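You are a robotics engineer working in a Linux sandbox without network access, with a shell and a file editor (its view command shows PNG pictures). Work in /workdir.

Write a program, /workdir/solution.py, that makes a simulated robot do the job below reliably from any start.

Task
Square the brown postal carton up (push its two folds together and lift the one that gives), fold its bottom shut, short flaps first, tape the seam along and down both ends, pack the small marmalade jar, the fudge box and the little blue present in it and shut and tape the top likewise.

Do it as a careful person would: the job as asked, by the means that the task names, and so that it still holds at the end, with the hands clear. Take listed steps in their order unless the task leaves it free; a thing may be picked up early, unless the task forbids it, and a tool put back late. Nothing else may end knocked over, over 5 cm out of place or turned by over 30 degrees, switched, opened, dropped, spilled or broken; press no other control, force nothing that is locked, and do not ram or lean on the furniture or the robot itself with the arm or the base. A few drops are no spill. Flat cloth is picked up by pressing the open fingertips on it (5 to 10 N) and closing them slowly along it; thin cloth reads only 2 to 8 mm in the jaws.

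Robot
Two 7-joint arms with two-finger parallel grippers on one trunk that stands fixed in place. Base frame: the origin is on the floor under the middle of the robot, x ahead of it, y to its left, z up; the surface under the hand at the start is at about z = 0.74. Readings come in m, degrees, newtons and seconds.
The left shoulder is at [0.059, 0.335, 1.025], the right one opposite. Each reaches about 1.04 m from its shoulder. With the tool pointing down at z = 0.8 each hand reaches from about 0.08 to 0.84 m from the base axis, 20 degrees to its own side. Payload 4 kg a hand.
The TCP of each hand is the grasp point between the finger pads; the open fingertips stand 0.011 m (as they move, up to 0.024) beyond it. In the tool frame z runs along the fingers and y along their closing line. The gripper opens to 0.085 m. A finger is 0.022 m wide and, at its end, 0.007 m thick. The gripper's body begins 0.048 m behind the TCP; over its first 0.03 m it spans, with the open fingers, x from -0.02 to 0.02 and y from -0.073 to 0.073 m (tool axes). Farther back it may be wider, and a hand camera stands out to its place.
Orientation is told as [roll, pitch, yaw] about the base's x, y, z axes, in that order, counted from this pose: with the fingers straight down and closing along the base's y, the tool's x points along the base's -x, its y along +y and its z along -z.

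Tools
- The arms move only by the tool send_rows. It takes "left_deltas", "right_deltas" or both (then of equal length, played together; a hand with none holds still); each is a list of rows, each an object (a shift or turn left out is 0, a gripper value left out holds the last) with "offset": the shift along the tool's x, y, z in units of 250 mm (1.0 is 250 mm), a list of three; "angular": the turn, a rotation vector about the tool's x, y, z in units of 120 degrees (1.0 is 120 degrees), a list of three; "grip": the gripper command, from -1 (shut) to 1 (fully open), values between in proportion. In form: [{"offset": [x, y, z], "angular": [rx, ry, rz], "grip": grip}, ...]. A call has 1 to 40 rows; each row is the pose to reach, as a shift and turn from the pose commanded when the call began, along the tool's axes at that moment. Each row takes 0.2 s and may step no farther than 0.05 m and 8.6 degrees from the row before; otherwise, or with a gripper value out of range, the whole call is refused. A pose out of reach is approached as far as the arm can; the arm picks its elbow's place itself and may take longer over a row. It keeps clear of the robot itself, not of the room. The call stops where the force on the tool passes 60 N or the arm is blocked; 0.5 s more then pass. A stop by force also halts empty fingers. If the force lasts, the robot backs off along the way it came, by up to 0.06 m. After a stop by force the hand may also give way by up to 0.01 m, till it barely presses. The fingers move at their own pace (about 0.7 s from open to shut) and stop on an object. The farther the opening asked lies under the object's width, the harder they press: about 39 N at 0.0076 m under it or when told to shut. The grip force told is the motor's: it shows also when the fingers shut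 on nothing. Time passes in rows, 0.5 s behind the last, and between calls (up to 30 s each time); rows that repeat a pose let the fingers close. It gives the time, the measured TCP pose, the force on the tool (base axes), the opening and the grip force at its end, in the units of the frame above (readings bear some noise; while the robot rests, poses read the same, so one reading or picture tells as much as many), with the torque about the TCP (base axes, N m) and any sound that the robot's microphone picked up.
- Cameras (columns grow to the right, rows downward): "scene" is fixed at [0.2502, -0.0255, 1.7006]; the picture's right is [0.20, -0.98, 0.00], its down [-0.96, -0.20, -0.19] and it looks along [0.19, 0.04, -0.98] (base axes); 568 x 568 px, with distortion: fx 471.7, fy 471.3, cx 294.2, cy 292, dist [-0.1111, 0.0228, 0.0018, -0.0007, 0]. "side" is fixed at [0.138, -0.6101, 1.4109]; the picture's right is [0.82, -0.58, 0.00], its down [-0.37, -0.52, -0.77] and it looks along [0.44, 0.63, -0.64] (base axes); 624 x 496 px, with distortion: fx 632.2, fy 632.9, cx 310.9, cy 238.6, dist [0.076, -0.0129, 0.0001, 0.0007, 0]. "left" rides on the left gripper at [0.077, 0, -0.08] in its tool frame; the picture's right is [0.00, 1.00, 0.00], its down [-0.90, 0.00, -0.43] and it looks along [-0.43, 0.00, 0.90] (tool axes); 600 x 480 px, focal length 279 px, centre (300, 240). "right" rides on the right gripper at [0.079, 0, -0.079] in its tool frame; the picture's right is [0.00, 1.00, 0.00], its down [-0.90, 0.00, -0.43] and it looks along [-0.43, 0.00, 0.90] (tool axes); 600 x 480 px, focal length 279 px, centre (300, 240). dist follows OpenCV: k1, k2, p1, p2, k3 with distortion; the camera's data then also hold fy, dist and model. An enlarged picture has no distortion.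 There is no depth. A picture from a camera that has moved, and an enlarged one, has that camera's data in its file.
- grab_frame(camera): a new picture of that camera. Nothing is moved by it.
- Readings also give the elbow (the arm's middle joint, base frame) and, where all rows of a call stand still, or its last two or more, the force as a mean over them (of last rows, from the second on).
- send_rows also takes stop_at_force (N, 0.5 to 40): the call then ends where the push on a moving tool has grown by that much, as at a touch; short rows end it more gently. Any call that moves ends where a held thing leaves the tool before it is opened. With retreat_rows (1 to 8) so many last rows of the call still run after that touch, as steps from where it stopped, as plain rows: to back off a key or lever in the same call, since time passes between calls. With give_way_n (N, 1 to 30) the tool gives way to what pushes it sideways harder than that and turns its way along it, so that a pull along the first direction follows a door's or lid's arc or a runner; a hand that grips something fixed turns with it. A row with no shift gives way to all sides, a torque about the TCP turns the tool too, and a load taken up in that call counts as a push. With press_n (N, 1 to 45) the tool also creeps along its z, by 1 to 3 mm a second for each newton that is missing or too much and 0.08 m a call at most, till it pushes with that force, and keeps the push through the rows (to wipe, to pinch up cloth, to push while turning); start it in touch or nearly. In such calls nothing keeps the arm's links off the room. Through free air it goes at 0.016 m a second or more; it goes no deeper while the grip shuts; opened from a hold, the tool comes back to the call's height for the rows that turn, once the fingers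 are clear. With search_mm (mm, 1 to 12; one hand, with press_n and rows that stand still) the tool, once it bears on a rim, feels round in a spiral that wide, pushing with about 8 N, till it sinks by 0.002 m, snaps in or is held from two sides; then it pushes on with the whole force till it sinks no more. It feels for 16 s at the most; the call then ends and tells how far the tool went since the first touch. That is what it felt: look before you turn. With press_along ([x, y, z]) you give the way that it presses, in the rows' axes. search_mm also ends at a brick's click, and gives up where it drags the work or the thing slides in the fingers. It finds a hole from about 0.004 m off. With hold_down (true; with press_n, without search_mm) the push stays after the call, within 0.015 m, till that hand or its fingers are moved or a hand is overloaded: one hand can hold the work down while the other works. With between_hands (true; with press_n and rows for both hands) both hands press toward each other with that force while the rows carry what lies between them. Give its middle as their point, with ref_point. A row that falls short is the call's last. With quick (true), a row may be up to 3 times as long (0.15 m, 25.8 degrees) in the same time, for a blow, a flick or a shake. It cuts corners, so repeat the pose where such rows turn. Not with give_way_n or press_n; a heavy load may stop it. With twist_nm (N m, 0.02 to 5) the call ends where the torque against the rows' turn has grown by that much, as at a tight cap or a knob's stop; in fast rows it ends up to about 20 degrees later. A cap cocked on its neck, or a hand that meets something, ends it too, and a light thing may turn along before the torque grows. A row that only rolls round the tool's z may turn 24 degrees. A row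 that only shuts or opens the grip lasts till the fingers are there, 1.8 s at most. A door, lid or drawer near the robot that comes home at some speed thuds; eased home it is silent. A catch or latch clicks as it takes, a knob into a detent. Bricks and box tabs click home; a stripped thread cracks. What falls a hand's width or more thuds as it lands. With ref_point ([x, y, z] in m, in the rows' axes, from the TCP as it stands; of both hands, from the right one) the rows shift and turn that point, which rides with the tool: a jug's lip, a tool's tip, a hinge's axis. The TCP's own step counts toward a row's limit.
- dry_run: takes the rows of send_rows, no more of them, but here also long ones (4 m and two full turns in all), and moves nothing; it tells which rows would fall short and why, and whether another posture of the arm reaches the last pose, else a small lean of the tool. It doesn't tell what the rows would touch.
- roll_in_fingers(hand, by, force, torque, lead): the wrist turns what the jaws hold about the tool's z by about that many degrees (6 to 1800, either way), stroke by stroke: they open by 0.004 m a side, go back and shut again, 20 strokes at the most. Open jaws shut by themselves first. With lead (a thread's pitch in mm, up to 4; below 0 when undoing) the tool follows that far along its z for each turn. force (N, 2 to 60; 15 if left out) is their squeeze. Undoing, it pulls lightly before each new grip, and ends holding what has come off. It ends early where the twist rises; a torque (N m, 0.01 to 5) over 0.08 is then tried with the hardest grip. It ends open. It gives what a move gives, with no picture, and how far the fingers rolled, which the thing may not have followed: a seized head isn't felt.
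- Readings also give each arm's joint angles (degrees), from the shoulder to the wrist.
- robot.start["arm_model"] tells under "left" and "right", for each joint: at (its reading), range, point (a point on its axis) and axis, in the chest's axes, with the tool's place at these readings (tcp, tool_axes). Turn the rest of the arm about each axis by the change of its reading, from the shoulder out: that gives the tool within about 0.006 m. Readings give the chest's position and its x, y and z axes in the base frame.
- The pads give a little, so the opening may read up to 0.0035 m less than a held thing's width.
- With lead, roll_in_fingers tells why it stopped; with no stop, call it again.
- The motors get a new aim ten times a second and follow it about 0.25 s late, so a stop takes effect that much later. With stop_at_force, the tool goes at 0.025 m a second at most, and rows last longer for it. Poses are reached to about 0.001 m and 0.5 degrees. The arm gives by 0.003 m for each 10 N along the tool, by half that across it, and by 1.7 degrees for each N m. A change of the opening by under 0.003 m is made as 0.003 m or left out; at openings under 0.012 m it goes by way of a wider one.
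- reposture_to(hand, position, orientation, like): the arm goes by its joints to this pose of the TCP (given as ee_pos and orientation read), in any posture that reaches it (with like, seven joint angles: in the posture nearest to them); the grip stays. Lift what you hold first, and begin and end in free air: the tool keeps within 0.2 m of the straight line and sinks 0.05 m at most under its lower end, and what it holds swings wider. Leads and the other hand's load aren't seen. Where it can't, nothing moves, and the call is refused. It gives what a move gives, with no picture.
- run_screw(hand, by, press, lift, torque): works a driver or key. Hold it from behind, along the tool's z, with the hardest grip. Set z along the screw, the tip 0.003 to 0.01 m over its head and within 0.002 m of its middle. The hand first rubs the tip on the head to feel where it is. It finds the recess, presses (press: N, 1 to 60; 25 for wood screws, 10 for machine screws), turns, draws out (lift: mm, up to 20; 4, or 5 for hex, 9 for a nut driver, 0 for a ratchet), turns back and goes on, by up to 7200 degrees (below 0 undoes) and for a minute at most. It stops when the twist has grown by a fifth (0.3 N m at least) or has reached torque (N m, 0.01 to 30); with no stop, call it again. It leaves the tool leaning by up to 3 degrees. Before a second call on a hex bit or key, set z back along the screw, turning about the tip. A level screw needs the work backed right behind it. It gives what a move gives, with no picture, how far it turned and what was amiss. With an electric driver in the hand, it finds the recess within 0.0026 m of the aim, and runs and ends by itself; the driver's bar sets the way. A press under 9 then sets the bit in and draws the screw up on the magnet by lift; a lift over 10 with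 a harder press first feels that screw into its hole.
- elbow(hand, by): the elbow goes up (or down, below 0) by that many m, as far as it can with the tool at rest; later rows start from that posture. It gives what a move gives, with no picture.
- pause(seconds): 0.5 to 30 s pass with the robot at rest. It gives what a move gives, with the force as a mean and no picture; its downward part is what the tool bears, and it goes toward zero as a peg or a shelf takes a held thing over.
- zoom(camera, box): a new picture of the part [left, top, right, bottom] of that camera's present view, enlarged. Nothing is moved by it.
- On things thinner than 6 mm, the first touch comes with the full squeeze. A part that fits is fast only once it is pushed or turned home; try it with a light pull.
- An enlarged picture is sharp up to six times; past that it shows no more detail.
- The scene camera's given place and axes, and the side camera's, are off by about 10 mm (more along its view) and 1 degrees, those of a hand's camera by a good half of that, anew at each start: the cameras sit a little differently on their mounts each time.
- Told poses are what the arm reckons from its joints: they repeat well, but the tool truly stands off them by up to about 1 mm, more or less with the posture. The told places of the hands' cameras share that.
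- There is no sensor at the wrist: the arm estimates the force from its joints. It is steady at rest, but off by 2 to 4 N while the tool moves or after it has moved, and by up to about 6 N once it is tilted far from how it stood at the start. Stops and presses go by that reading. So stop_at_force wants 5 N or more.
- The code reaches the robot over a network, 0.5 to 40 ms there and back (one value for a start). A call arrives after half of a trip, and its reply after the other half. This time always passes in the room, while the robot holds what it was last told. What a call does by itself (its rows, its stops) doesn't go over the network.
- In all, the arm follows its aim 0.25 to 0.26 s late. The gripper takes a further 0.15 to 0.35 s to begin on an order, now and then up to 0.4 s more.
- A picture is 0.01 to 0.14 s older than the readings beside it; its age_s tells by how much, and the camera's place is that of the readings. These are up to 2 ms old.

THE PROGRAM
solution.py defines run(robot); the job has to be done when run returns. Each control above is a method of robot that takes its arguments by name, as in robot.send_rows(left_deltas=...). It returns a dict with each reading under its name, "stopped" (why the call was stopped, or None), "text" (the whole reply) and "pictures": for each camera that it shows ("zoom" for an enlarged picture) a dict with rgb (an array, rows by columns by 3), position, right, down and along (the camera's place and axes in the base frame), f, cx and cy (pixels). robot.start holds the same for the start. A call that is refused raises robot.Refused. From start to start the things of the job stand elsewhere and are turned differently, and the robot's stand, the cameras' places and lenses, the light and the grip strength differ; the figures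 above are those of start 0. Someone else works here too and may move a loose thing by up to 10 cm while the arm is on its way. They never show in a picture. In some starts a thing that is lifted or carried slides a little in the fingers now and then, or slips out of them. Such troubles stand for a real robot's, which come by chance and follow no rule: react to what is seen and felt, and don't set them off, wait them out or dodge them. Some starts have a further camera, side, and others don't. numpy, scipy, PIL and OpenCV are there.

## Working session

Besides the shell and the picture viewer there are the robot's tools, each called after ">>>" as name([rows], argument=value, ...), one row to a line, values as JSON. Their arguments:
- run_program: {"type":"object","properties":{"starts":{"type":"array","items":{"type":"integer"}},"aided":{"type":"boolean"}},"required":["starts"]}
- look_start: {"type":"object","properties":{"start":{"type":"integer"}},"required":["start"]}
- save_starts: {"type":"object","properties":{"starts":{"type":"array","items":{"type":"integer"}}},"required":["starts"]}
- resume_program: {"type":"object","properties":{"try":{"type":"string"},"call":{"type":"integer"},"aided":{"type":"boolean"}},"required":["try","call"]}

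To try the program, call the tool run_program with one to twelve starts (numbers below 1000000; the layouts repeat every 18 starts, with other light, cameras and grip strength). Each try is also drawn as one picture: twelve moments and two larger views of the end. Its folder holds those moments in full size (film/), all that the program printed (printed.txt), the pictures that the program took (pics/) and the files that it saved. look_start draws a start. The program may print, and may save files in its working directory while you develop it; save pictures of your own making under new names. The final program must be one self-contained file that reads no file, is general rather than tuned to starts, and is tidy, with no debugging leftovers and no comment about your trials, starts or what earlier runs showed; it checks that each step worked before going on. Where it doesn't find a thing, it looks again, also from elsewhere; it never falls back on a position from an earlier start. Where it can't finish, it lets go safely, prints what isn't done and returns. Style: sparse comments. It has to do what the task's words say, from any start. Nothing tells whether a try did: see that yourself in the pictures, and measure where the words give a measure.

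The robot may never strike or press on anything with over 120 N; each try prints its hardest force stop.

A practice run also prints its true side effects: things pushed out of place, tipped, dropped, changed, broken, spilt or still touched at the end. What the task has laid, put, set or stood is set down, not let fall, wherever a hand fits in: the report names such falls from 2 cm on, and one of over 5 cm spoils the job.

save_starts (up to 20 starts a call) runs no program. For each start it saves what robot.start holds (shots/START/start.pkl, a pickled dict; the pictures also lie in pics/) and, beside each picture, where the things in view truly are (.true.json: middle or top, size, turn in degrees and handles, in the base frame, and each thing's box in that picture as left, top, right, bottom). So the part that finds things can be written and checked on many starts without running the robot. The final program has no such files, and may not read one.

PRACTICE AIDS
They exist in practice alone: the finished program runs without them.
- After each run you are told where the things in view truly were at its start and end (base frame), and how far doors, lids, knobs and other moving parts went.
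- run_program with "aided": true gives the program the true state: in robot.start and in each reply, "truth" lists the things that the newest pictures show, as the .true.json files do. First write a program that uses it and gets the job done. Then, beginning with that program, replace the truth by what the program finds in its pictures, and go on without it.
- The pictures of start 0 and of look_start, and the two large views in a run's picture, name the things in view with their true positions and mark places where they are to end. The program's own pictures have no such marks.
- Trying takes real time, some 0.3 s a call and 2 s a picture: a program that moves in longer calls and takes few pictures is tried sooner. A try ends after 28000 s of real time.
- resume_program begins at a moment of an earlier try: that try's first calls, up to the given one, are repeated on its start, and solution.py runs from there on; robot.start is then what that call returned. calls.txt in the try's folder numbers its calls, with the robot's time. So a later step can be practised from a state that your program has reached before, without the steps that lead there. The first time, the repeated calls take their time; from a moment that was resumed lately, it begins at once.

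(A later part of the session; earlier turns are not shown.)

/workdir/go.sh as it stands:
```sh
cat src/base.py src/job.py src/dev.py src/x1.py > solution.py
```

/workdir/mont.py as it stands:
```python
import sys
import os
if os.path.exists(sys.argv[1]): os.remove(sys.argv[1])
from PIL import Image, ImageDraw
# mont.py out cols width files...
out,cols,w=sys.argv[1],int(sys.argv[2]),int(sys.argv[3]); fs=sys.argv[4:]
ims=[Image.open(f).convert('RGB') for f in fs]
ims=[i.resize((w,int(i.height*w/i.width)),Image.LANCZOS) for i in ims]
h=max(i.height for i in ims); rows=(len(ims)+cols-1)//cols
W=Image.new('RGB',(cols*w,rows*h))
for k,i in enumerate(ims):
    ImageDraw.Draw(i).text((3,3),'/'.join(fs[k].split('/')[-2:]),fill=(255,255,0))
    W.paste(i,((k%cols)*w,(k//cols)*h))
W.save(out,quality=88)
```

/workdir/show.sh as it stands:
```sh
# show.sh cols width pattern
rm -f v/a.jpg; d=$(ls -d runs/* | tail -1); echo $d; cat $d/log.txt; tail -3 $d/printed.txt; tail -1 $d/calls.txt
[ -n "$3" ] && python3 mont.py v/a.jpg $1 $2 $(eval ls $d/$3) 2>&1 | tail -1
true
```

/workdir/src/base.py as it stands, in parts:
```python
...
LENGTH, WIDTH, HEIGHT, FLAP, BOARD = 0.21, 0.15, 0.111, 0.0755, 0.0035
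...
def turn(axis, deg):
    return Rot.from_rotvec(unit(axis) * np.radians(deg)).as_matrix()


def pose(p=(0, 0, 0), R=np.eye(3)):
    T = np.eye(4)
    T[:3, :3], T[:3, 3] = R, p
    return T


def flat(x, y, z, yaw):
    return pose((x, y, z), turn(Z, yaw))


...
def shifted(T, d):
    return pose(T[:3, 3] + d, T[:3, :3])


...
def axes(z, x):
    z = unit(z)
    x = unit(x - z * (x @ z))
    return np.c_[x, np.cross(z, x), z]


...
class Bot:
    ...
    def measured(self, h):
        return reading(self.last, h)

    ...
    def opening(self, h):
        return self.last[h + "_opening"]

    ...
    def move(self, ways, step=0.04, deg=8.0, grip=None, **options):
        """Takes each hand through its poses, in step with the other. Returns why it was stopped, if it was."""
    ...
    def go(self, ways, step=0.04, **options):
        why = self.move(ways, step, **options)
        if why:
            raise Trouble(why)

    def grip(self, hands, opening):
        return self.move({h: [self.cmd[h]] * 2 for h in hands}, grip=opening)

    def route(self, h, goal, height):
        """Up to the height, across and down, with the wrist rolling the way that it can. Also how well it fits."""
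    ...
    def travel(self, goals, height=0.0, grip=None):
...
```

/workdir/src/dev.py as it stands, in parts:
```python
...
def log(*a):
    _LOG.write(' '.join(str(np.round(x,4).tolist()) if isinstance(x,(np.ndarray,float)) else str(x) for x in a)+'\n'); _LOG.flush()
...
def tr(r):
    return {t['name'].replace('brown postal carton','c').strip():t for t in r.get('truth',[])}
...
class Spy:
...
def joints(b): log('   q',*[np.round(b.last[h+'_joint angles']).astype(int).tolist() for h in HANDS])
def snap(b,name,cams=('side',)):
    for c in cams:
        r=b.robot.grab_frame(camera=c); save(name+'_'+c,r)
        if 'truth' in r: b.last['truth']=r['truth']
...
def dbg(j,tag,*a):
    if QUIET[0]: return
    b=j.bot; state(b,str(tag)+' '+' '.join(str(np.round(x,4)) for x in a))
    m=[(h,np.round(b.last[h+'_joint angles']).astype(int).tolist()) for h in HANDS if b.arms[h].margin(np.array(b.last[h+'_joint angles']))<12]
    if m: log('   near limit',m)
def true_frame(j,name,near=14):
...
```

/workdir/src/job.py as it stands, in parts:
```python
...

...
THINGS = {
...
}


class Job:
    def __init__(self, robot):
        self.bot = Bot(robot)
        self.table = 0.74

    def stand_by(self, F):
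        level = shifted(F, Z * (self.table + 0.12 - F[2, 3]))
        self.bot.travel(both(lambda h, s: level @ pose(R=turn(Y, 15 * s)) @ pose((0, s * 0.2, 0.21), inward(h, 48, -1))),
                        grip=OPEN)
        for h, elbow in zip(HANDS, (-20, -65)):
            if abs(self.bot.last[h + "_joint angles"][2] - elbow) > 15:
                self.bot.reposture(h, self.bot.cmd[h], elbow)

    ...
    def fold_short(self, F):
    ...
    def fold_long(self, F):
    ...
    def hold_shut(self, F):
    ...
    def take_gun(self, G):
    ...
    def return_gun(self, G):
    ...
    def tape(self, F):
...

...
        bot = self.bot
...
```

View /workdir/v/a.jpg

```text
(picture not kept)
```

```bash
cd /workdir
python3 - <<'E'
s=open('src/job.py').read()
s=s.replace('''

class Job:''','''
# Each thing's length, width and height; its place on the carton's floor; the hand's pose on it (origin: its foot).
THINGS = {
    "jar": ((0.052, 0.052, 0.057), pose((-0.072, 0, 2 * BOARD)), pose((0, 0, 0.04), turn(Y, 10) @ axes(-Z, X))),
    "fudge box": ((0.09, 0.048, 0.032), pose((-0.014, 0.016, 2 * BOARD), turn(Z, -90)),
                  pose((-0.011, 0, 0.03), axes(-Z, X))),
    "present": ((0.085, 0.052, 0.036), pose((0.052, 0.016, 2 * BOARD + 0.005), turn(Y, -11) @ turn(Z, -90)),
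                pose((-0.011, 0, 0.032), axes(-Z, X))),
}


class Job:''')
s+='''
    def pack(self, name, T, F):
        bot = self.bot
        size, place, grasp = THINGS[name]
        high = self.table + 0.26
        above = [shifted(T @ flat(0, 0, 0, a) @ grasp, 0.08 * Z) for a in (0, 180)]
        hover = max(above, key=lambda A: min(bot.route("left", A, 0)[0], 25))
        bot.travel({"left": hover}, grip=size[1] + 0.018)
        bot.go({"left": shifted(hover, -0.08 * Z)}, 0.015)
        bot.grip(["left"], size[1] - 0.004)
        dbg(self, name, bot.opening("left"), bot.last["left_finger_force"])
        goal = shifted(F, Z * (self.table - F[2, 3])) @ place @ grasp
        bot.go({"left": hover}, 0.015)
        bot.travel({"left": shifted(goal, Z * (high - goal[2, 3]))}, high)
        snap(bot, name[0] + "1", ("left", "right")); joints(bot)
        for z in (0.12, 0.06, 0.02):
            bot.go({"left": shifted(goal, z * Z)}, 0.015)
            dbg(self, z)
        why = bot.move({"left": shifted(goal, -0.002 * Z)}, 0.003, stop_at_force=7)
        dbg(self, why, bot.measured("left")[2, 3] - goal[2, 3])
        bot.grip(["left"], size[1] + 0.008)
        dbg(self, "open")
        bot.go({"left": shifted(goal, 0.05 * Z)}, 0.008)
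        bot.go({"left": shifted(goal, Z * (high - goal[2, 3]))}, 0.02)
        snap(bot, name[0] + "2", ("left",))
'''
open('src/job.py','w').write(s)
E
cat > src/x1.py <<'E'

def run(robot):
    j=Job(Spy(robot)); j.work=flat(0.435,-0.175,0.74,12); bot=j.bot
    F=true_frame(j,'g')
    for n,T in (('jar',flat(.466,.098,.744,-7)),('fudge box',flat(.387,.108,.744,-94)),('present',flat(.308,.118,.744,-99))):
        j.pack(n,T,F)
        log({k:(v.get('centre'),v.get('yaw'),v.get('tilt')) for k,v in tr(bot.last).items() if n in k})
    j.stand_by(F); true_frame(j,'h')
E
sh go.sh
```

```text
(no output)
```

>>> resume_program(try="039_start11", call=116, aided=true)

```text
start 11: the program crashed; ended at 343 s after 43 calls; force stops 1, the hardest at 86 N; side effects: parcel front top is still touched; parcel gift is still touched; parcel right top is still touched; picture: runs/041_start11/film.png
truly, at the start (base frame, m): brown postal carton middle [0.4, -0.115, 0.742], turned -90.0 degrees; small marmalade jar middle [0.466, 0.098, 0.772], turned -97.0 degrees; brown postal carton inside top [0.35, -0.115, 0.818], turned -90.0 degrees; fudge box middle [0.387, 0.108, 0.76], turned -94.0 degrees; little blue present middle [0.308, 0.118, 0.762], turned -99.0 degrees; brown postal carton back top flap middle [0.494, -0.265, 0.751], turned to 0.0 degrees (shut 90.0, open 0.0); brown postal carton right top flap middle [0.49, -0.295, 0.744], turned to -0.0 degrees (shut 90.0, open 0.0); brown postal carton back wall middle [0.4, -0.265, 0.751], turned to 178.0 degrees (shut 90.0, open 0.0); brown postal carton right wall middle [0.4, -0.295, 0.744], turned to 2.0 degrees (shut 90.0, open 0.0); red present tray middle [0.387, 0.108, 0.746], turned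 -97.0 degrees; brown postal carton front top flap middle [0.494, -0.115, 0.742], turned to 0.0 degrees (shut 90.0, open 0.0); brown postal carton left top flap middle [0.49, -0.085, 0.748], turned to 0.0 degrees (shut 90.0, open 0.0); brown postal carton back bottom flap middle [0.306, -0.265, 0.751], turned to 0.0 degrees (shut 90.0, open 0.0); brown postal carton left wall middle [0.4, -0.085, 0.748], turned to 2.0 degrees (shut 90.0, open 0.0); brown postal carton right bottom flap middle [0.31, -0.295, 0.744], turned to -0.0 degrees (shut 90.0, open 0.0); carton leaflet middle [0.76, -0.17, 0.873], turned -90.0 degrees
truly, at the end (base frame, m): brown postal carton middle [0.415, -0.119, 0.797], turned 11.0 degrees; small marmalade jar middle [0.354, -0.165, 0.776], turned -71.0 degrees; brown postal carton inside top [0.43, -0.194, 0.748], turned 11.0 degrees; fudge box middle [0.423, -0.167, 0.76], turned -77.0 degrees; little blue present middle [0.479, -0.152, 0.817], turned 102.0 degrees; brown postal carton right wall middle [0.534, -0.173, 0.797], turned to 90.3 degrees (shut 90.0, open 0.0); brown postal carton front top flap middle [0.415, -0.123, 0.891], turned to 6.8 degrees (shut 90.0, open 0.0); brown postal carton right top flap middle [0.535, -0.173, 0.887], turned to -2.1 degrees (shut 90.0, open 0.0); brown postal carton right bottom flap middle [0.496, -0.18, 0.745], turned to 89.7 degrees (shut 90.0, open 0.0); brown postal carton front bottom flap middle [0.422, -0.156, 0.742], turned to 90.0 degrees (shut 90.0, open 0.0); brown postal carton back bottom flap middle [0.436, -0.232, 0.742], turned to 90.0 degrees (shut 90.0, open 0.0); brown postal carton back wall middle [0.444, -0.269, 0.797], turned to 89.7 degrees (shut 90.0, open 0.0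); brown postal carton back top flap middle [0.444, -0.27, 0.891], turned to -0.2 degrees (shut 90.0, open 0.0); brown postal carton left bottom flap middle [0.362, -0.208, 0.745], turned to 89.7 degrees (shut 90.0, open 0.0); brown postal carton left wall middle [0.325, -0.215, 0.797], turned to 90.3 degrees (shut 90.0, open 0.0); brown postal carton left top flap middle [0.324, -0.215, 0.887], turned to -0.7 degrees (shut 90.0, open 0.0)
truly, parts that move: brown postal carton back top flap turns from 90 (shut) to 0 (open) degrees: 0 at the start, -0.2 to 2.3 on the way, -0.2 at the end; brown postal carton right top flap turns from 90 (shut) to 0 (open) degrees: -0 at the start, -3.8 to -0 on the way, -2.1 at the end; brown postal carton back wall turns from 90 (shut) to 0 (open) degrees: 178 at the start, 89.5 to 178 on the way, 89.7 at the end; brown postal carton right wall turns from 90 (shut) to 0 (open) degrees: 2 at the start, 2 to 90.5 on the way, 90.3 at the end; brown postal carton front top flap turns from 90 (shut) to 0 (open) degrees: 0 at the start, -4.1 to 6.8 on the way, 6.8 at the end; brown postal carton left top flap turns from 90 (shut) to 0 (open) degrees: 0 at the start, -0.7 to 0.3 on the way, -0.7 at the end; brown postal carton back bottom flap turns from 90 (shut) to 0 (open) degrees: 0 at the start, 0 to 90.3 on the way, 90 at the end; brown postal carton left wall turns from 90 (shut) to 0 (open) degrees: 2 at the start, 2 to 90.5 on the way, 90.3 at the end
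Traceback (most recent call last):
  File "solution.py", line 603, in run
    j.pack(n,T,F)
    ~~~~~~^^^^^^^
  File "solution.py", line 519, in pack
    bot.go({"left": shifted(goal, z * Z)}, 0.015)
    ~~~~~~^^^^^^^^^^^^^^^^^^^^^^^^^^^^^^^^^^^^^^^
  File "solution.py", line 264, in go
    raise Trouble(why)
<run_path>.Trouble: stopped in row 3 (left hand): the force on the tool passed its limit at 86 N (the readings are from after the stop); the commanded pose is now the measured one
```

```bash
cd /workdir; bash show.sh 3 450 '{j1_left,j2_left,f2_left,p1_right,p2_left,h_right}.png' | cut -c1-220
```

```text
runs/041_start11
#3 g C[0.418, -0.1, 0.797] y12.0 t90  FL[3, -1, 2] FR[1, -2, 0]
   q [-7, 19, -21, 103, -51, 60, 87] [-76, 41, -65, 90, -12, 83, 125]
   frame [0.434, -0.175, 0.797] 12.0 272.2
#6 jar 0.052 17.6 C[0.418, -0.1, 0.797] y12.0 t90  FL[-2, -1, 2] FR[2, -2, 0]
   q [59, 47, 12, 44, -17, 94, -64] [-76, 41, -65, 90, -12, 83, 125]
#11 0.12  C[0.418, -0.1, 0.797] y12.0 t90  FL[0, 0, 1] FR[1, -2, 0]
#12 0.06  C[0.418, -0.1, 0.797] y12.0 t90  FL[-1, -1, 0] FR[1, -2, 0]
#13 0.02  C[0.412, -0.101, 0.797] y13.0 t90  FL[0, -1, 1] FR[2, -2, 1]
   #14  STOP stopped in row 8 (left hand): the force on the tool changed by as much
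#14 stopped in row 8 (left hand): the force on the tool changed by as much as was asked; the commanded pose now lies on the row's line, as far along as the tool got 0.0006 C[0.412, -0.101, 0.797] y13.0 t90  FL[1, 1, 2] F
#15 open  C[0.412, -0.101, 0.797] y13.0 t90  FL[1, 0, 3] FR[2, -2, 1]
{'small marmalade jar': ([0.365, -0.19, 0.776], -78.0, 0)}
#21 fudge box 0.0468 10.5 C[0.418, -0.139, 0.797] y6.0 t90  FL[-1, 1, 3] FR[0, -3, 1]
   q [49, 43, -10, 52, 7, 86, 21] [-76, 41, -65, 90, -12, 83, 125]
#26 0.12  C[0.417, -0.128, 0.796] y6.0 t80  FL[0, 1, 2] FR[1, -2, 1]
#27 0.06  C[0.414, -0.12, 0.797] y13.0 t85  FL[0, 2, 12] FR[0, -3, 1]
#28 0.02  C[0.409, -0.109, 0.796] y12.0 t81 ftf=-4 FL[1, 3, -2] FR[1, -3, 0]
   #29  STOP stopped in row 6 (left hand): the force on the tool changed by as much
#29 stopped in row 6 (left hand): the force on the tool changed by as much as was asked; the commanded pose now lies on the row's line, as far along as the tool got 0.0118 C[0.409, -0.11, 0.796] y12.0 t81  FL[0, 0, 2] FR
#30 open  C[0.409, -0.11, 0.796] y12.0 t81  FL[2, -1, 2] FR[2, -3, 2]
{'fudge box': ([0.417, -0.165, 0.76], -78.0, 0)}
#36 present 0.052 17.4 C[0.409, -0.117, 0.797] y12.0 t90  FL[0, 2, 2] FR[1, -3, 3]
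   q [55, 42, 3, 53, 8, 79, 24] [-76, 41, -65, 90, -12, 83, 125]
#41 0.12  C[0.409, -0.117, 0.797] y12.0 t90  FL[0, 0, 2] FR[0, -2, 2]
#42 0.06  C[0.41, -0.117, 0.797] y12.0 t90 rtf=-4 FL[-2, 1, 11] FR[0, -2, 2]
   #43  !stops so far:1, the hardest at 86 N STOP stopped in row 3 (left hand): the force on the tool passed its limit a
  File "solution.py", line 264, in go
    raise Trouble(why)
<run_path>.Trouble: stopped in row 3 (left hand): the force on the tool passed its limit at 86 N (the readings are from after the stop); the commanded pose is now the measured one
159 342.7 s send_rowsls: cannot access 'runs/041_start11/p2_left.png': No such file or directory
ls: cannot access 'runs/041_start11/h_right.png': No such file or directory
```

View /workdir/v/a.jpg

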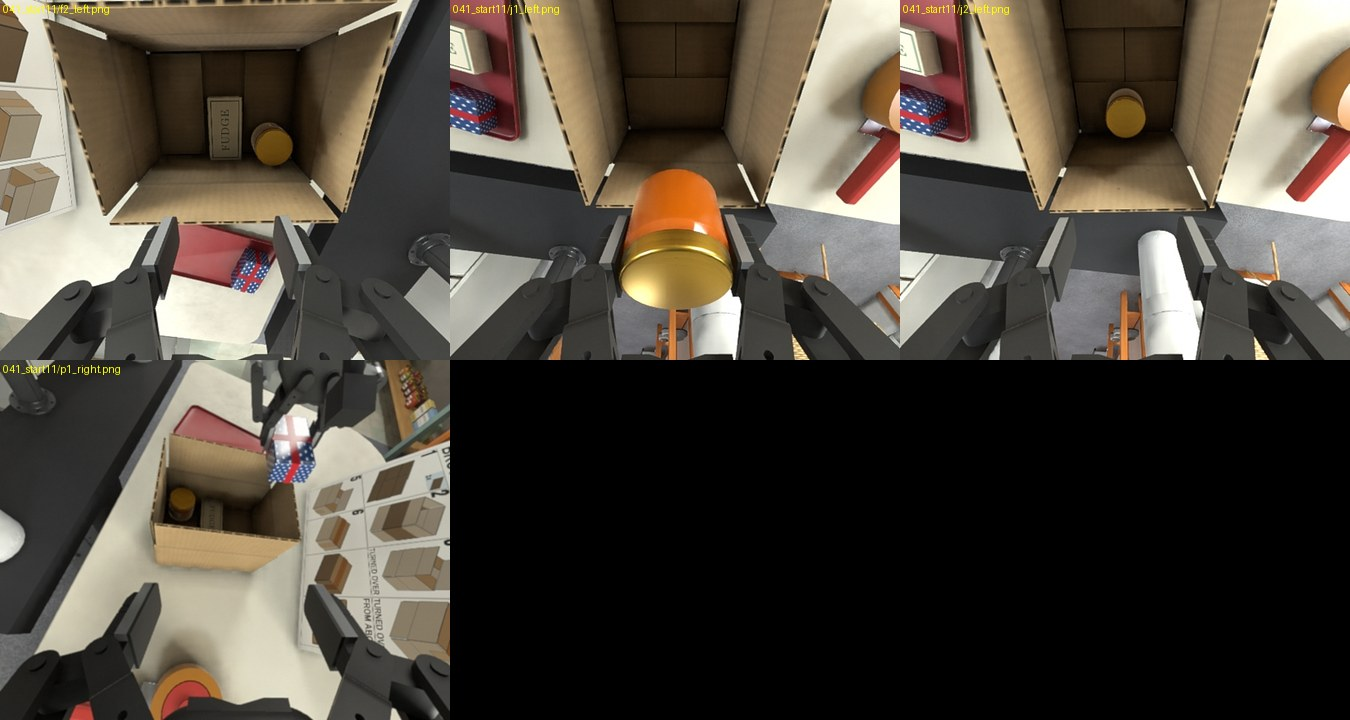

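```bash
cd /workdir
python3 - <<'E'
s=open('src/job.py').read()
a=s.index("# Each thing's"); b=s.index("class Job")
s=s[:a]+'''# Each thing's length, width and height; where it is let go in the carton; the hand's pose on it (origin: its foot).
THINGS = {
    "jar": ((0.052, 0.052, 0.057), pose((-0.066, 0, 2 * BOARD)), pose((0, 0, 0.04), turn(Y, 20) @ axes(-Z, X))),
    "fudge box": ((0.09, 0.048, 0.032), pose((0.02, 0.037, 2 * BOARD + 0.009), turn(X, 21)),
                  pose((-0.005, 0, 0.03), turn(Y, -15) @ axes(-Z, X))),
    "present": ((0.085, 0.052, 0.036), pose((0.02, -0.037, 2 * BOARD + 0.009), turn(X, -21)),
                pose((-0.005, 0, 0.032), turn(Y, -15) @ axes(-Z, X))),
}


'''+s[b:]
s=s.replace('bot.route("left", A, 0)','bot.route("left", A, high)').replace('bot.travel({"left": hover}, grip','bot.travel({"left": hover}, high, grip')
s=s.replace('''        for z in (0.12, 0.06, 0.02):
            bot.go({"left": shifted(goal, z * Z)}, 0.015)
''','''        for z in (0.1, 0.08, 0.06, 0.04, 0.02):
            bot.go({"left": shifted(goal, z * Z)}, 0.015, stop_at_force=12)
''')
open('src/job.py','w').write(s)
E
sh go.sh
```

```text
(no output)
```

>>> resume_program(try="039_start11", call=116, aided=true)

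```text
start 11: the program ran to its end; ended at 380 s after 59 calls; force stops 0; side effects: none; picture: runs/042_start11/film.png
truly, at the start (base frame, m): brown postal carton middle [0.4, -0.115, 0.742], turned -90.0 degrees; small marmalade jar middle [0.466, 0.098, 0.772], turned -97.0 degrees; brown postal carton inside top [0.35, -0.115, 0.818], turned -90.0 degrees; fudge box middle [0.387, 0.108, 0.76], turned -94.0 degrees; little blue present middle [0.308, 0.118, 0.762], turned -99.0 degrees; brown postal carton back top flap middle [0.494, -0.265, 0.751], turned to 0.0 degrees (shut 90.0, open 0.0); brown postal carton right top flap middle [0.49, -0.295, 0.744], turned to -0.0 degrees (shut 90.0, open 0.0); brown postal carton back wall middle [0.4, -0.265, 0.751], turned to 178.0 degrees (shut 90.0, open 0.0); brown postal carton right wall middle [0.4, -0.295, 0.744], turned to 2.0 degrees (shut 90.0, open 0.0); red present tray middle [0.387, 0.108, 0.746], turned -97.0 degrees; brown postal carton front top flap middle [0.494, -0.115, 0.742], turned to 0.0 degrees (shut 90.0, open 0.0); brown postal carton left top flap middle [0.49, -0.085, 0.748], turned to 0.0 degrees (shut 90.0, open 0.0); brown postal carton back bottom flap middle [0.306, -0.265, 0.751], turned to 0.0 degrees (shut 90.0, open 0.0); brown postal carton left wall middle [0.4, -0.085, 0.748], turned to 2.0 degrees (shut 90.0, open 0.0); brown postal carton right bottom flap middle [0.31, -0.295, 0.744], turned to -0.0 degrees (shut 90.0, open 0.0); carton leaflet middle [0.76, -0.17, 0.873], turned -90.0 degrees
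truly, at the end (base frame, m): brown postal carton middle [0.418, -0.1, 0.797], turned 12.0 degrees; small marmalade jar middle [0.371, -0.188, 0.776], turned -78.0 degrees; brown postal carton inside top [0.434, -0.175, 0.748], turned 12.0 degrees; fudge box middle [0.443, -0.13, 0.762], turned 12.0 degrees; little blue present middle [0.46, -0.202, 0.764], turned 16.0 degrees; brown postal carton front top flap middle [0.418, -0.099, 0.891], turned to -1.5 degrees (shut 90.0, open 0.0); brown postal carton back top flap middle [0.45, -0.25, 0.891], turned to 0.4 degrees (shut 90.0, open 0.0); brown postal carton right top flap middle [0.538, -0.153, 0.887], turned to 0.0 degrees (shut 90.0, open 0.0); brown postal carton left top flap middle [0.33, -0.198, 0.887], turned to 0.3 degrees (shut 90.0, open 0.0); brown postal carton back wall middle [0.45, -0.25, 0.797], turned to 89.7 degrees (shut 90.0, open 0.0); red tape gun middle [0.424, -0.51, 0.769], turned 0.0 degrees; red present tray middle [0.387, 0.108, 0.746], turned -97.0 degrees; brown postal carton right wall middle [0.538, -0.153, 0.797], turned to 90.3 degrees (shut 90.0, open 0.0); brown postal carton left wall middle [0.329, -0.198, 0.797], turned to 90.3 degrees (shut 90.0, open 0.0); brown postal carton front bottom flap middle [0.426, -0.137, 0.742], turned to 90.2 degrees (shut 90.0, open 0.0); brown postal carton back bottom flap middle [0.442, -0.213, 0.742], turned to 90.0 degrees (shut 90.0, open 0.0)
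truly, parts that move: brown postal carton back top flap turns from 90 (shut) to 0 (open) degrees: 0 at the start, 0 to 1.3 on the way, 0.4 at the end; brown postal carton right top flap turns from 90 (shut) to 0 (open) degrees: -0 at the start, -0 to -0 on the way, 0 at the end; brown postal carton back wall turns from 90 (shut) to 0 (open) degrees: 178 at the start, 89.7 to 178 on the way, 89.7 at the end; brown postal carton right wall turns from 90 (shut) to 0 (open) degrees: 2 at the start, 2 to 90.3 on the way, 90.3 at the end; brown postal carton front top flap turns from 90 (shut) to 0 (open) degrees: 0 at the start, -1.5 to 0.2 on the way, -1.5 at the end; brown postal carton left top flap turns from 90 (shut) to 0 (open) degrees: 0 at the start, 0 to 0.3 on the way, 0.3 at the end; brown postal carton back bottom flap turns from 90 (shut) to 0 (open) degrees: 0 at the start, 0 to 90 on the way, 90 at the end; brown postal carton left wall turns from 90 (shut) to 0 (open) degrees: 2 at the start, 2 to 90.3 on the way, 90.3 at the end
```

```bash
cd /workdir; bash show.sh 3 450 '{f1_left,f1_right,f2_left,p1_right,p2_left,h_right}.png' | cut -c1-220 | sed 's/the force on the tool changed.*got//'
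```

```text
runs/042_start11
#3 g C[0.418, -0.1, 0.797] y12.0 t90  FL[3, -1, 2] FR[1, -2, 0]
   q [-7, 19, -21, 103, -51, 60, 87] [-76, 41, -65, 90, -12, 83, 125]
   frame [0.434, -0.175, 0.797] 12.0 272.2
#6 jar 0.052 17.8 C[0.418, -0.1, 0.797] y12.0 t90  FL[-1, 0, 3] FR[0, -2, 1]
   q [51, 52, 4, 36, -21, 102, -63] [-76, 41, -65, 90, -12, 83, 125]
#11 0.1  C[0.418, -0.1, 0.797] y12.0 t90  FL[0, -2, 1] FR[1, -2, 2]
#12 0.08  C[0.418, -0.1, 0.797] y12.0 t90  FL[0, 0, 0] FR[1, -2, 2]
#13 0.06  C[0.418, -0.1, 0.797] y12.0 t90  FL[-1, 1, 0] FR[1, -2, 2]
#14 0.04  C[0.418, -0.1, 0.797] y12.0 t90  FL[0, 0, 0] FR[1, -2, 2]
#15 0.02  C[0.418, -0.1, 0.797] y12.0 t90  FL[1, -1, 2] FR[1, -2, 2]
#16 None 0.0005 C[0.418, -0.1, 0.797] y12.0 t90  FL[-1, 1, 6] FR[1, -2, 2]
#17 open  C[0.418, -0.1, 0.797] y12.0 t90  FL[0, -1, 3] FR[1, -2, 2]
{'small marmalade jar': ([0.371, -0.188, 0.776], -78.0, 0)}
#23 fudge box 0.0468 9.2 C[0.418, -0.1, 0.797] y12.0 t90  FL[0, -2, 3] FR[1, -1, 2]
   q [64, 63, 22, 16, 4, 115, -60] [-76, 41, -65, 90, -12, 83, 125]
#28 0.1  C[0.418, -0.1, 0.797] y12.0 t90  FL[-2, 2, 2] FR[0, -2, 2]
#29 0.08  C[0.418, -0.1, 0.797] y12.0 t90  FL[-2, 2, 2] FR[0, -2, 2]
#30 0.06  C[0.418, -0.1, 0.797] y12.0 t90  FL[-3, 3, 2] FR[0, -2, 2]
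#31 0.04  C[0.418, -0.1, 0.797] y12.0 t90  FL[-3, 3, 1] FR[0, -2, 2]
#32 0.02  C[0.418, -0.1, 0.797] y12.0 t90  FL[-2, 1, 1] FR[0, -2, 2]
#33 None 0.0001 C[0.418, -0.1, 0.797] y12.0 t90  FL[-1, 1, 5] FR[0, -2, 2]
#34 open  C[0.418, -0.1, 0.797] y12.0 t90  FL[0, 0, 2] FR[0, -2, 2]
{'fudge box': ([0.446, -0.137, 0.763], 10.0, 4)}
#40 present 0.052 17.6 C[0.418, -0.1, 0.797] y12.0 t90  FL[1, 2, 2] FR[0, -1, 0]
   near limit [('left', [13, 34, -18, 135, -28, 9, 99])]
   q [64, 33, 14, 76, -3, 47, -68] [-76, 41, -65, 90, -12, 83, 125]
#45 0.1  C[0.418, -0.1, 0.797] y12.0 t90  FL[1, 2, 2] FR[-1, -2, 2]
#46 0.08  C[0.418, -0.1, 0.797] y12.0 t90  FL[2, 2, 2] FR[-1, -2, 2]
#47 0.06  C[0.418, -0.1, 0.797] y12.0 t90  FL[0, 0, 2] FR[-1, -2, 2]
#48 0.04  C[0.418, -0.1, 0.797] y12.0 t90  FL[0, -2, 2] FR[-1, -2, 2]
#49 0.02  C[0.418, -0.1, 0.797] y12.0 t90  FL[1, 0, 0] FR[-1, -2, 2]
   #50  STOP stopped in row 8 (left hand): the force on the tool changed by as much
#50 stopped in row 8 (left hand):  0.0013 C[0.418, -0.1, 0.797] y12.0 t90  FL[0, 2, 4] FR[
#51 open  C[0.418, -0.1, 0.797] y12.0 t90  FL[0, 1, 2] FR[-1, -2, 2]
{'little blue present': ([0.46, -0.202, 0.764], 16.0, 4)}
#59 h C[0.418, -0.1, 0.797] y12.0 t90  FL[1, -2, 1] FR[0, -2, 2]
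   q [-7, 19, -20, 103, -51, 60, 86] [-76, 41, -65, 90, -12, 83, 125]
   frame [0.434, -0.175, 0.797] 12.0 380.2
175 380.2 s grab_frame
```

View /workdir/v/a.jpg

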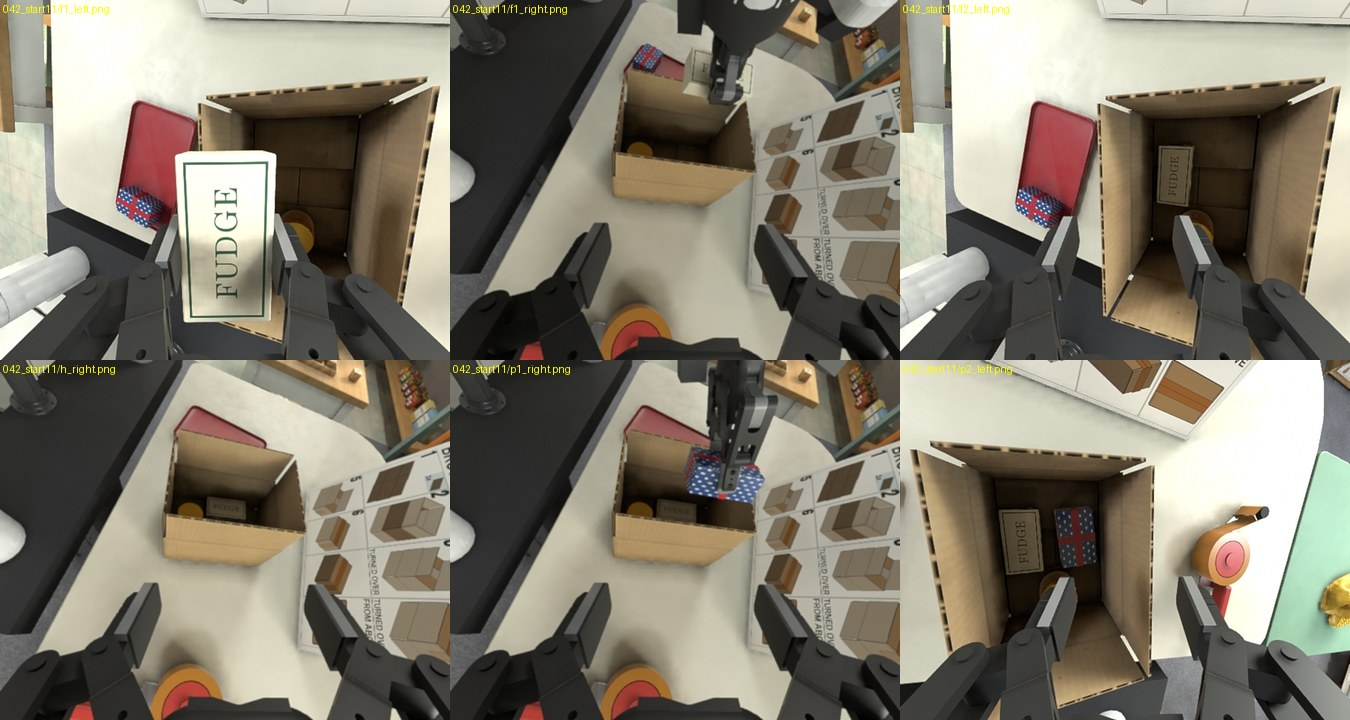

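```bash
cd /workdir
python3 - <<'E'
s=open('src/job.py').read()
a=s.index("        goal = shifted(F, Z * (self.table - F[2, 3])) @ place"); 
s=s[:a]+'''        floor = shifted(F, Z * (self.table - F[2, 3]))
        goal = floor @ place @ grasp
        way = [floor @ pose((place[0, 3], 0, z)) @ grasp for z in (0.225, 0.15)] + [shifted(goal, 0.07 * Z)]
        bot.go({"left": hover}, 0.015)
        bot.travel({"left": way[0]}, high)
        bot.go({"left": way}, 0.015, deg=5)
        why = bot.move({"left": shifted(goal, -0.002 * Z)}, 0.004, stop_at_force=8)
        dbg(self, why, bot.measured("left")[2, 3] - goal[2, 3])
        bot.grip(["left"], size[1] + 0.008)
        bot.go({"left": way[-1]}, 0.008)
        bot.go({"left": way[::-1]}, 0.02, deg=5)
'''
open('src/job.py','w').write(s)
E
cat > src/x1.py <<'E'

def run(robot):
    j=Job(Spy(robot)); j.work=flat(0.435,-0.175,0.74,12); bot=j.bot
    j.fold_short(true_frame(j,'i'))
    j.fold_long(true_frame(j,'j'))
    F=true_frame(j,'k'); G=pose((0.565,-0.561,0.769))
    j.hold_shut(F); j.take_gun(G); j.tape(F); j.return_gun(G)
    bot.go({'left':shifted(bot.cmd['left'],0.05*Z)}); j.stand_by(j.work)
    true_frame(j,'l')
E
sh go.sh
```

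```text
(no output)
```

>>> resume_program(try="042_start11", call=175, aided=true)

```text
start 11: the program crashed; ended at 430 s after 20 calls; force stops 1, the hardest at 64 N; side effects: parcel back top is still touched; parcel front top is still touched; picture: runs/043_start11/film.png
truly, at the start (base frame, m): brown postal carton middle [0.4, -0.115, 0.742], turned -90.0 degrees; small marmalade jar middle [0.466, 0.098, 0.772], turned -97.0 degrees; brown postal carton inside top [0.35, -0.115, 0.818], turned -90.0 degrees; fudge box middle [0.387, 0.108, 0.76], turned -94.0 degrees; little blue present middle [0.308, 0.118, 0.762], turned -99.0 degrees; brown postal carton back top flap middle [0.494, -0.265, 0.751], turned to 0.0 degrees (shut 90.0, open 0.0); brown postal carton right top flap middle [0.49, -0.295, 0.744], turned to -0.0 degrees (shut 90.0, open 0.0); brown postal carton back wall middle [0.4, -0.265, 0.751], turned to 178.0 degrees (shut 90.0, open 0.0); brown postal carton right wall middle [0.4, -0.295, 0.744], turned to 2.0 degrees (shut 90.0, open 0.0); red present tray middle [0.387, 0.108, 0.746], turned -97.0 degrees; brown postal carton front top flap middle [0.494, -0.115, 0.742], turned to 0.0 degrees (shut 90.0, open 0.0); brown postal carton left top flap middle [0.49, -0.085, 0.748], turned to 0.0 degrees (shut 90.0, open 0.0); brown postal carton back bottom flap middle [0.306, -0.265, 0.751], turned to 0.0 degrees (shut 90.0, open 0.0); brown postal carton left wall middle [0.4, -0.085, 0.748], turned to 2.0 degrees (shut 90.0, open 0.0); brown postal carton right bottom flap middle [0.31, -0.295, 0.744], turned to -0.0 degrees (shut 90.0, open 0.0); carton leaflet middle [0.76, -0.17, 0.873], turned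 -90.0 degrees
truly, at the end (base frame, m): brown postal carton middle [0.419, -0.1, 0.797], turned 12.0 degrees; small marmalade jar middle [0.372, -0.188, 0.776], turned -79.0 degrees; brown postal carton inside top [0.435, -0.175, 0.748], turned 12.0 degrees; fudge box middle [0.444, -0.129, 0.762], turned 12.0 degrees; little blue present middle [0.46, -0.202, 0.764], turned 16.0 degrees; brown postal carton front top flap middle [0.421, -0.109, 0.89], turned to 14.0 degrees (shut 90.0, open 0.0); brown postal carton back top flap middle [0.448, -0.244, 0.891], turned to 10.1 degrees (shut 90.0, open 0.0); brown postal carton back wall middle [0.45, -0.251, 0.797], turned to 89.6 degrees (shut 90.0, open 0.0); brown postal carton left top flap middle [0.366, -0.19, 0.858], turned to 76.4 degrees (shut 90.0, open 0.0); brown postal carton right top flap middle [0.502, -0.161, 0.854], turned to 83.1 degrees (shut 90.0, open 0.0); brown postal carton front bottom flap middle [0.427, -0.137, 0.742], turned to 90.0 degrees (shut 90.0, open 0.0); brown postal carton right wall middle [0.539, -0.153, 0.797], turned to 90.3 degrees (shut 90.0, open 0.0); brown postal carton back bottom flap middle [0.442, -0.213, 0.742], turned to 90.0 degrees (shut 90.0, open 0.0); brown postal carton left wall middle [0.33, -0.197, 0.797], turned to 90.3 degrees (shut 90.0, open 0.0); brown postal carton right bottom flap middle [0.501, -0.161, 0.745], turned to 89.7 degrees (shut 90.0, open 0.0); brown postal carton left bottom flap middle [0.367, -0.19, 0.745], turned to 89.7 degrees (shut 90.0, open 0.0)
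truly, parts that move: brown postal carton back top flap turns from 90 (shut) to 0 (open) degrees: 0 at the start, 0 to 10.4 on the way, 10.1 at the end; brown postal carton right top flap turns from 90 (shut) to 0 (open) degrees: -0 at the start, -0 to 137.5 on the way, 83.1 at the end; brown postal carton back wall turns from 90 (shut) to 0 (open) degrees: 178 at the start, 89.6 to 178 on the way, 89.6 at the end; brown postal carton right wall turns from 90 (shut) to 0 (open) degrees: 2 at the start, 2 to 90.3 on the way, 90.3 at the end; brown postal carton front top flap turns from 90 (shut) to 0 (open) degrees: 0 at the start, -1.8 to 14 on the way, 14 at the end; brown postal carton left top flap turns from 90 (shut) to 0 (open) degrees: 0 at the start, 0 to 125.2 on the way, 76.4 at the end; brown postal carton back bottom flap turns from 90 (shut) to 0 (open) degrees: 0 at the start, 0 to 90 on the way, 90 at the end; brown postal carton left wall turns from 90 (shut) to 0 (open) degrees: 2 at the start, 2 to 90.3 on the way, 90.3 at the end
Traceback (most recent call last):
  File "solution.py", line 599, in run
    j.fold_long(true_frame(j,'j'))
    ~~~~~~~~~~~^^^^^^^^^^^^^^^^^^^
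  File "solution.py", line 420, in fold_long
    bot.go(chain(map(fingers, seg)), 0.006)
    ~~~~~~^^^^^^^^^^^^^^^^^^^^^^^^^^^^^^^^^
  File "solution.py", line 264, in go
    raise Trouble(why)
<run_path>.Trouble: stopped in row 5 (left hand): the force on the tool passed its limit at 64 N (the readings are from after the stop); the commanded pose is now the measured one
```

```bash
cd /workdir; bash show.sh 3 450 '{j_left,k_right,l_left}.png' | cut -c1-200 | sed 's/the force on the tool changed.*got//'
```

```text
runs/043_start11
#3 i C[0.418, -0.1, 0.797] y12.0 t90  FL[1, -2, 1] FR[0, -2, 2]
   q [-7, 19, -20, 103, -51, 60, 86] [-76, 41, -65, 90, -12, 83, 125]
   frame [0.434, -0.175, 0.797] 12.0 380.2
#4 short0  C[0.418, -0.1, 0.797] y12.0 t90  FL[2, -2, 0] FR[1, -2, 0]
   near limit [('right', [-62, -38, -57, 144, -54, 48, 51])]
#5 30  C[0.418, -0.1, 0.797] y12.0 t90 ltf=28 rtf=25 FL[8, 0, 7] FR[-1, -3, 4]
   near limit [('right', [-73, -31, -74, 140, -57, 40, 51])]
#6 60  C[0.418, -0.1, 0.797] y12.0 t90 ltf=58 rtf=56 FL[4, -1, 7] FR[1, -1, 4]
   near limit [('right', [-82, -30, -86, 141, -66, 35, 57])]
#7 90  C[0.418, -0.1, 0.797] y12.0 t90 ltf=88 rtf=86 FL[6, -2, 4] FR[-2, 0, 2]
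   near limit [('right', [-92, -32, -94, 138, -72, 35, 62])]
#8 120  C[0.418, -0.1, 0.797] y12.0 t90 ltf=117 rtf=115 FL[-1, 0, 8] FR[4, 0, 3]
   near limit [('right', [-98, -36, -99, 137, -71, 39, 62])]
#9 141  C[0.418, -0.1, 0.797] y12.0 t90 ltf=125 rtf=137 FL[-4, -2, 7] FR[8, 1, 15]
   near limit [('right', [-101, -38, -100, 134, -66, 43, 58])]
#17 j C[0.418, -0.099, 0.797] y12.0 t90 ltf=75 rtf=83 FL[3, -3, 1] FR[1, -2, 1]
   q [-8, 19, -22, 103, -51, 59, 87] [-76, 41, -65, 90, -12, 83, 125]
   frame [0.434, -0.1745, 0.797] 12.0 422.6
#19 30  C[0.418, -0.099, 0.797] y12.0 t90 btf=10 ftf=14 ltf=76 rtf=83 FL[-10, 34, 16] FR[0, -35, 16]
   #20  !stops so far:1, the hardest at 64 N STOP stopped in row 5 (left hand): the force on the tool passed its limit a
  File "solution.py", line 264, in go
    raise Trouble(why)
<run_path>.Trouble: stopped in row 5 (left hand): the force on the tool passed its limit at 64 N (the readings are from after the stop); the commanded pose is now the measured one
195 429.7 s send_rowsls: cannot access 'runs/043_start11/k_right.png': No such file or directory
ls: cannot access 'runs/043_start11/l_left.png': No such file or directory
```

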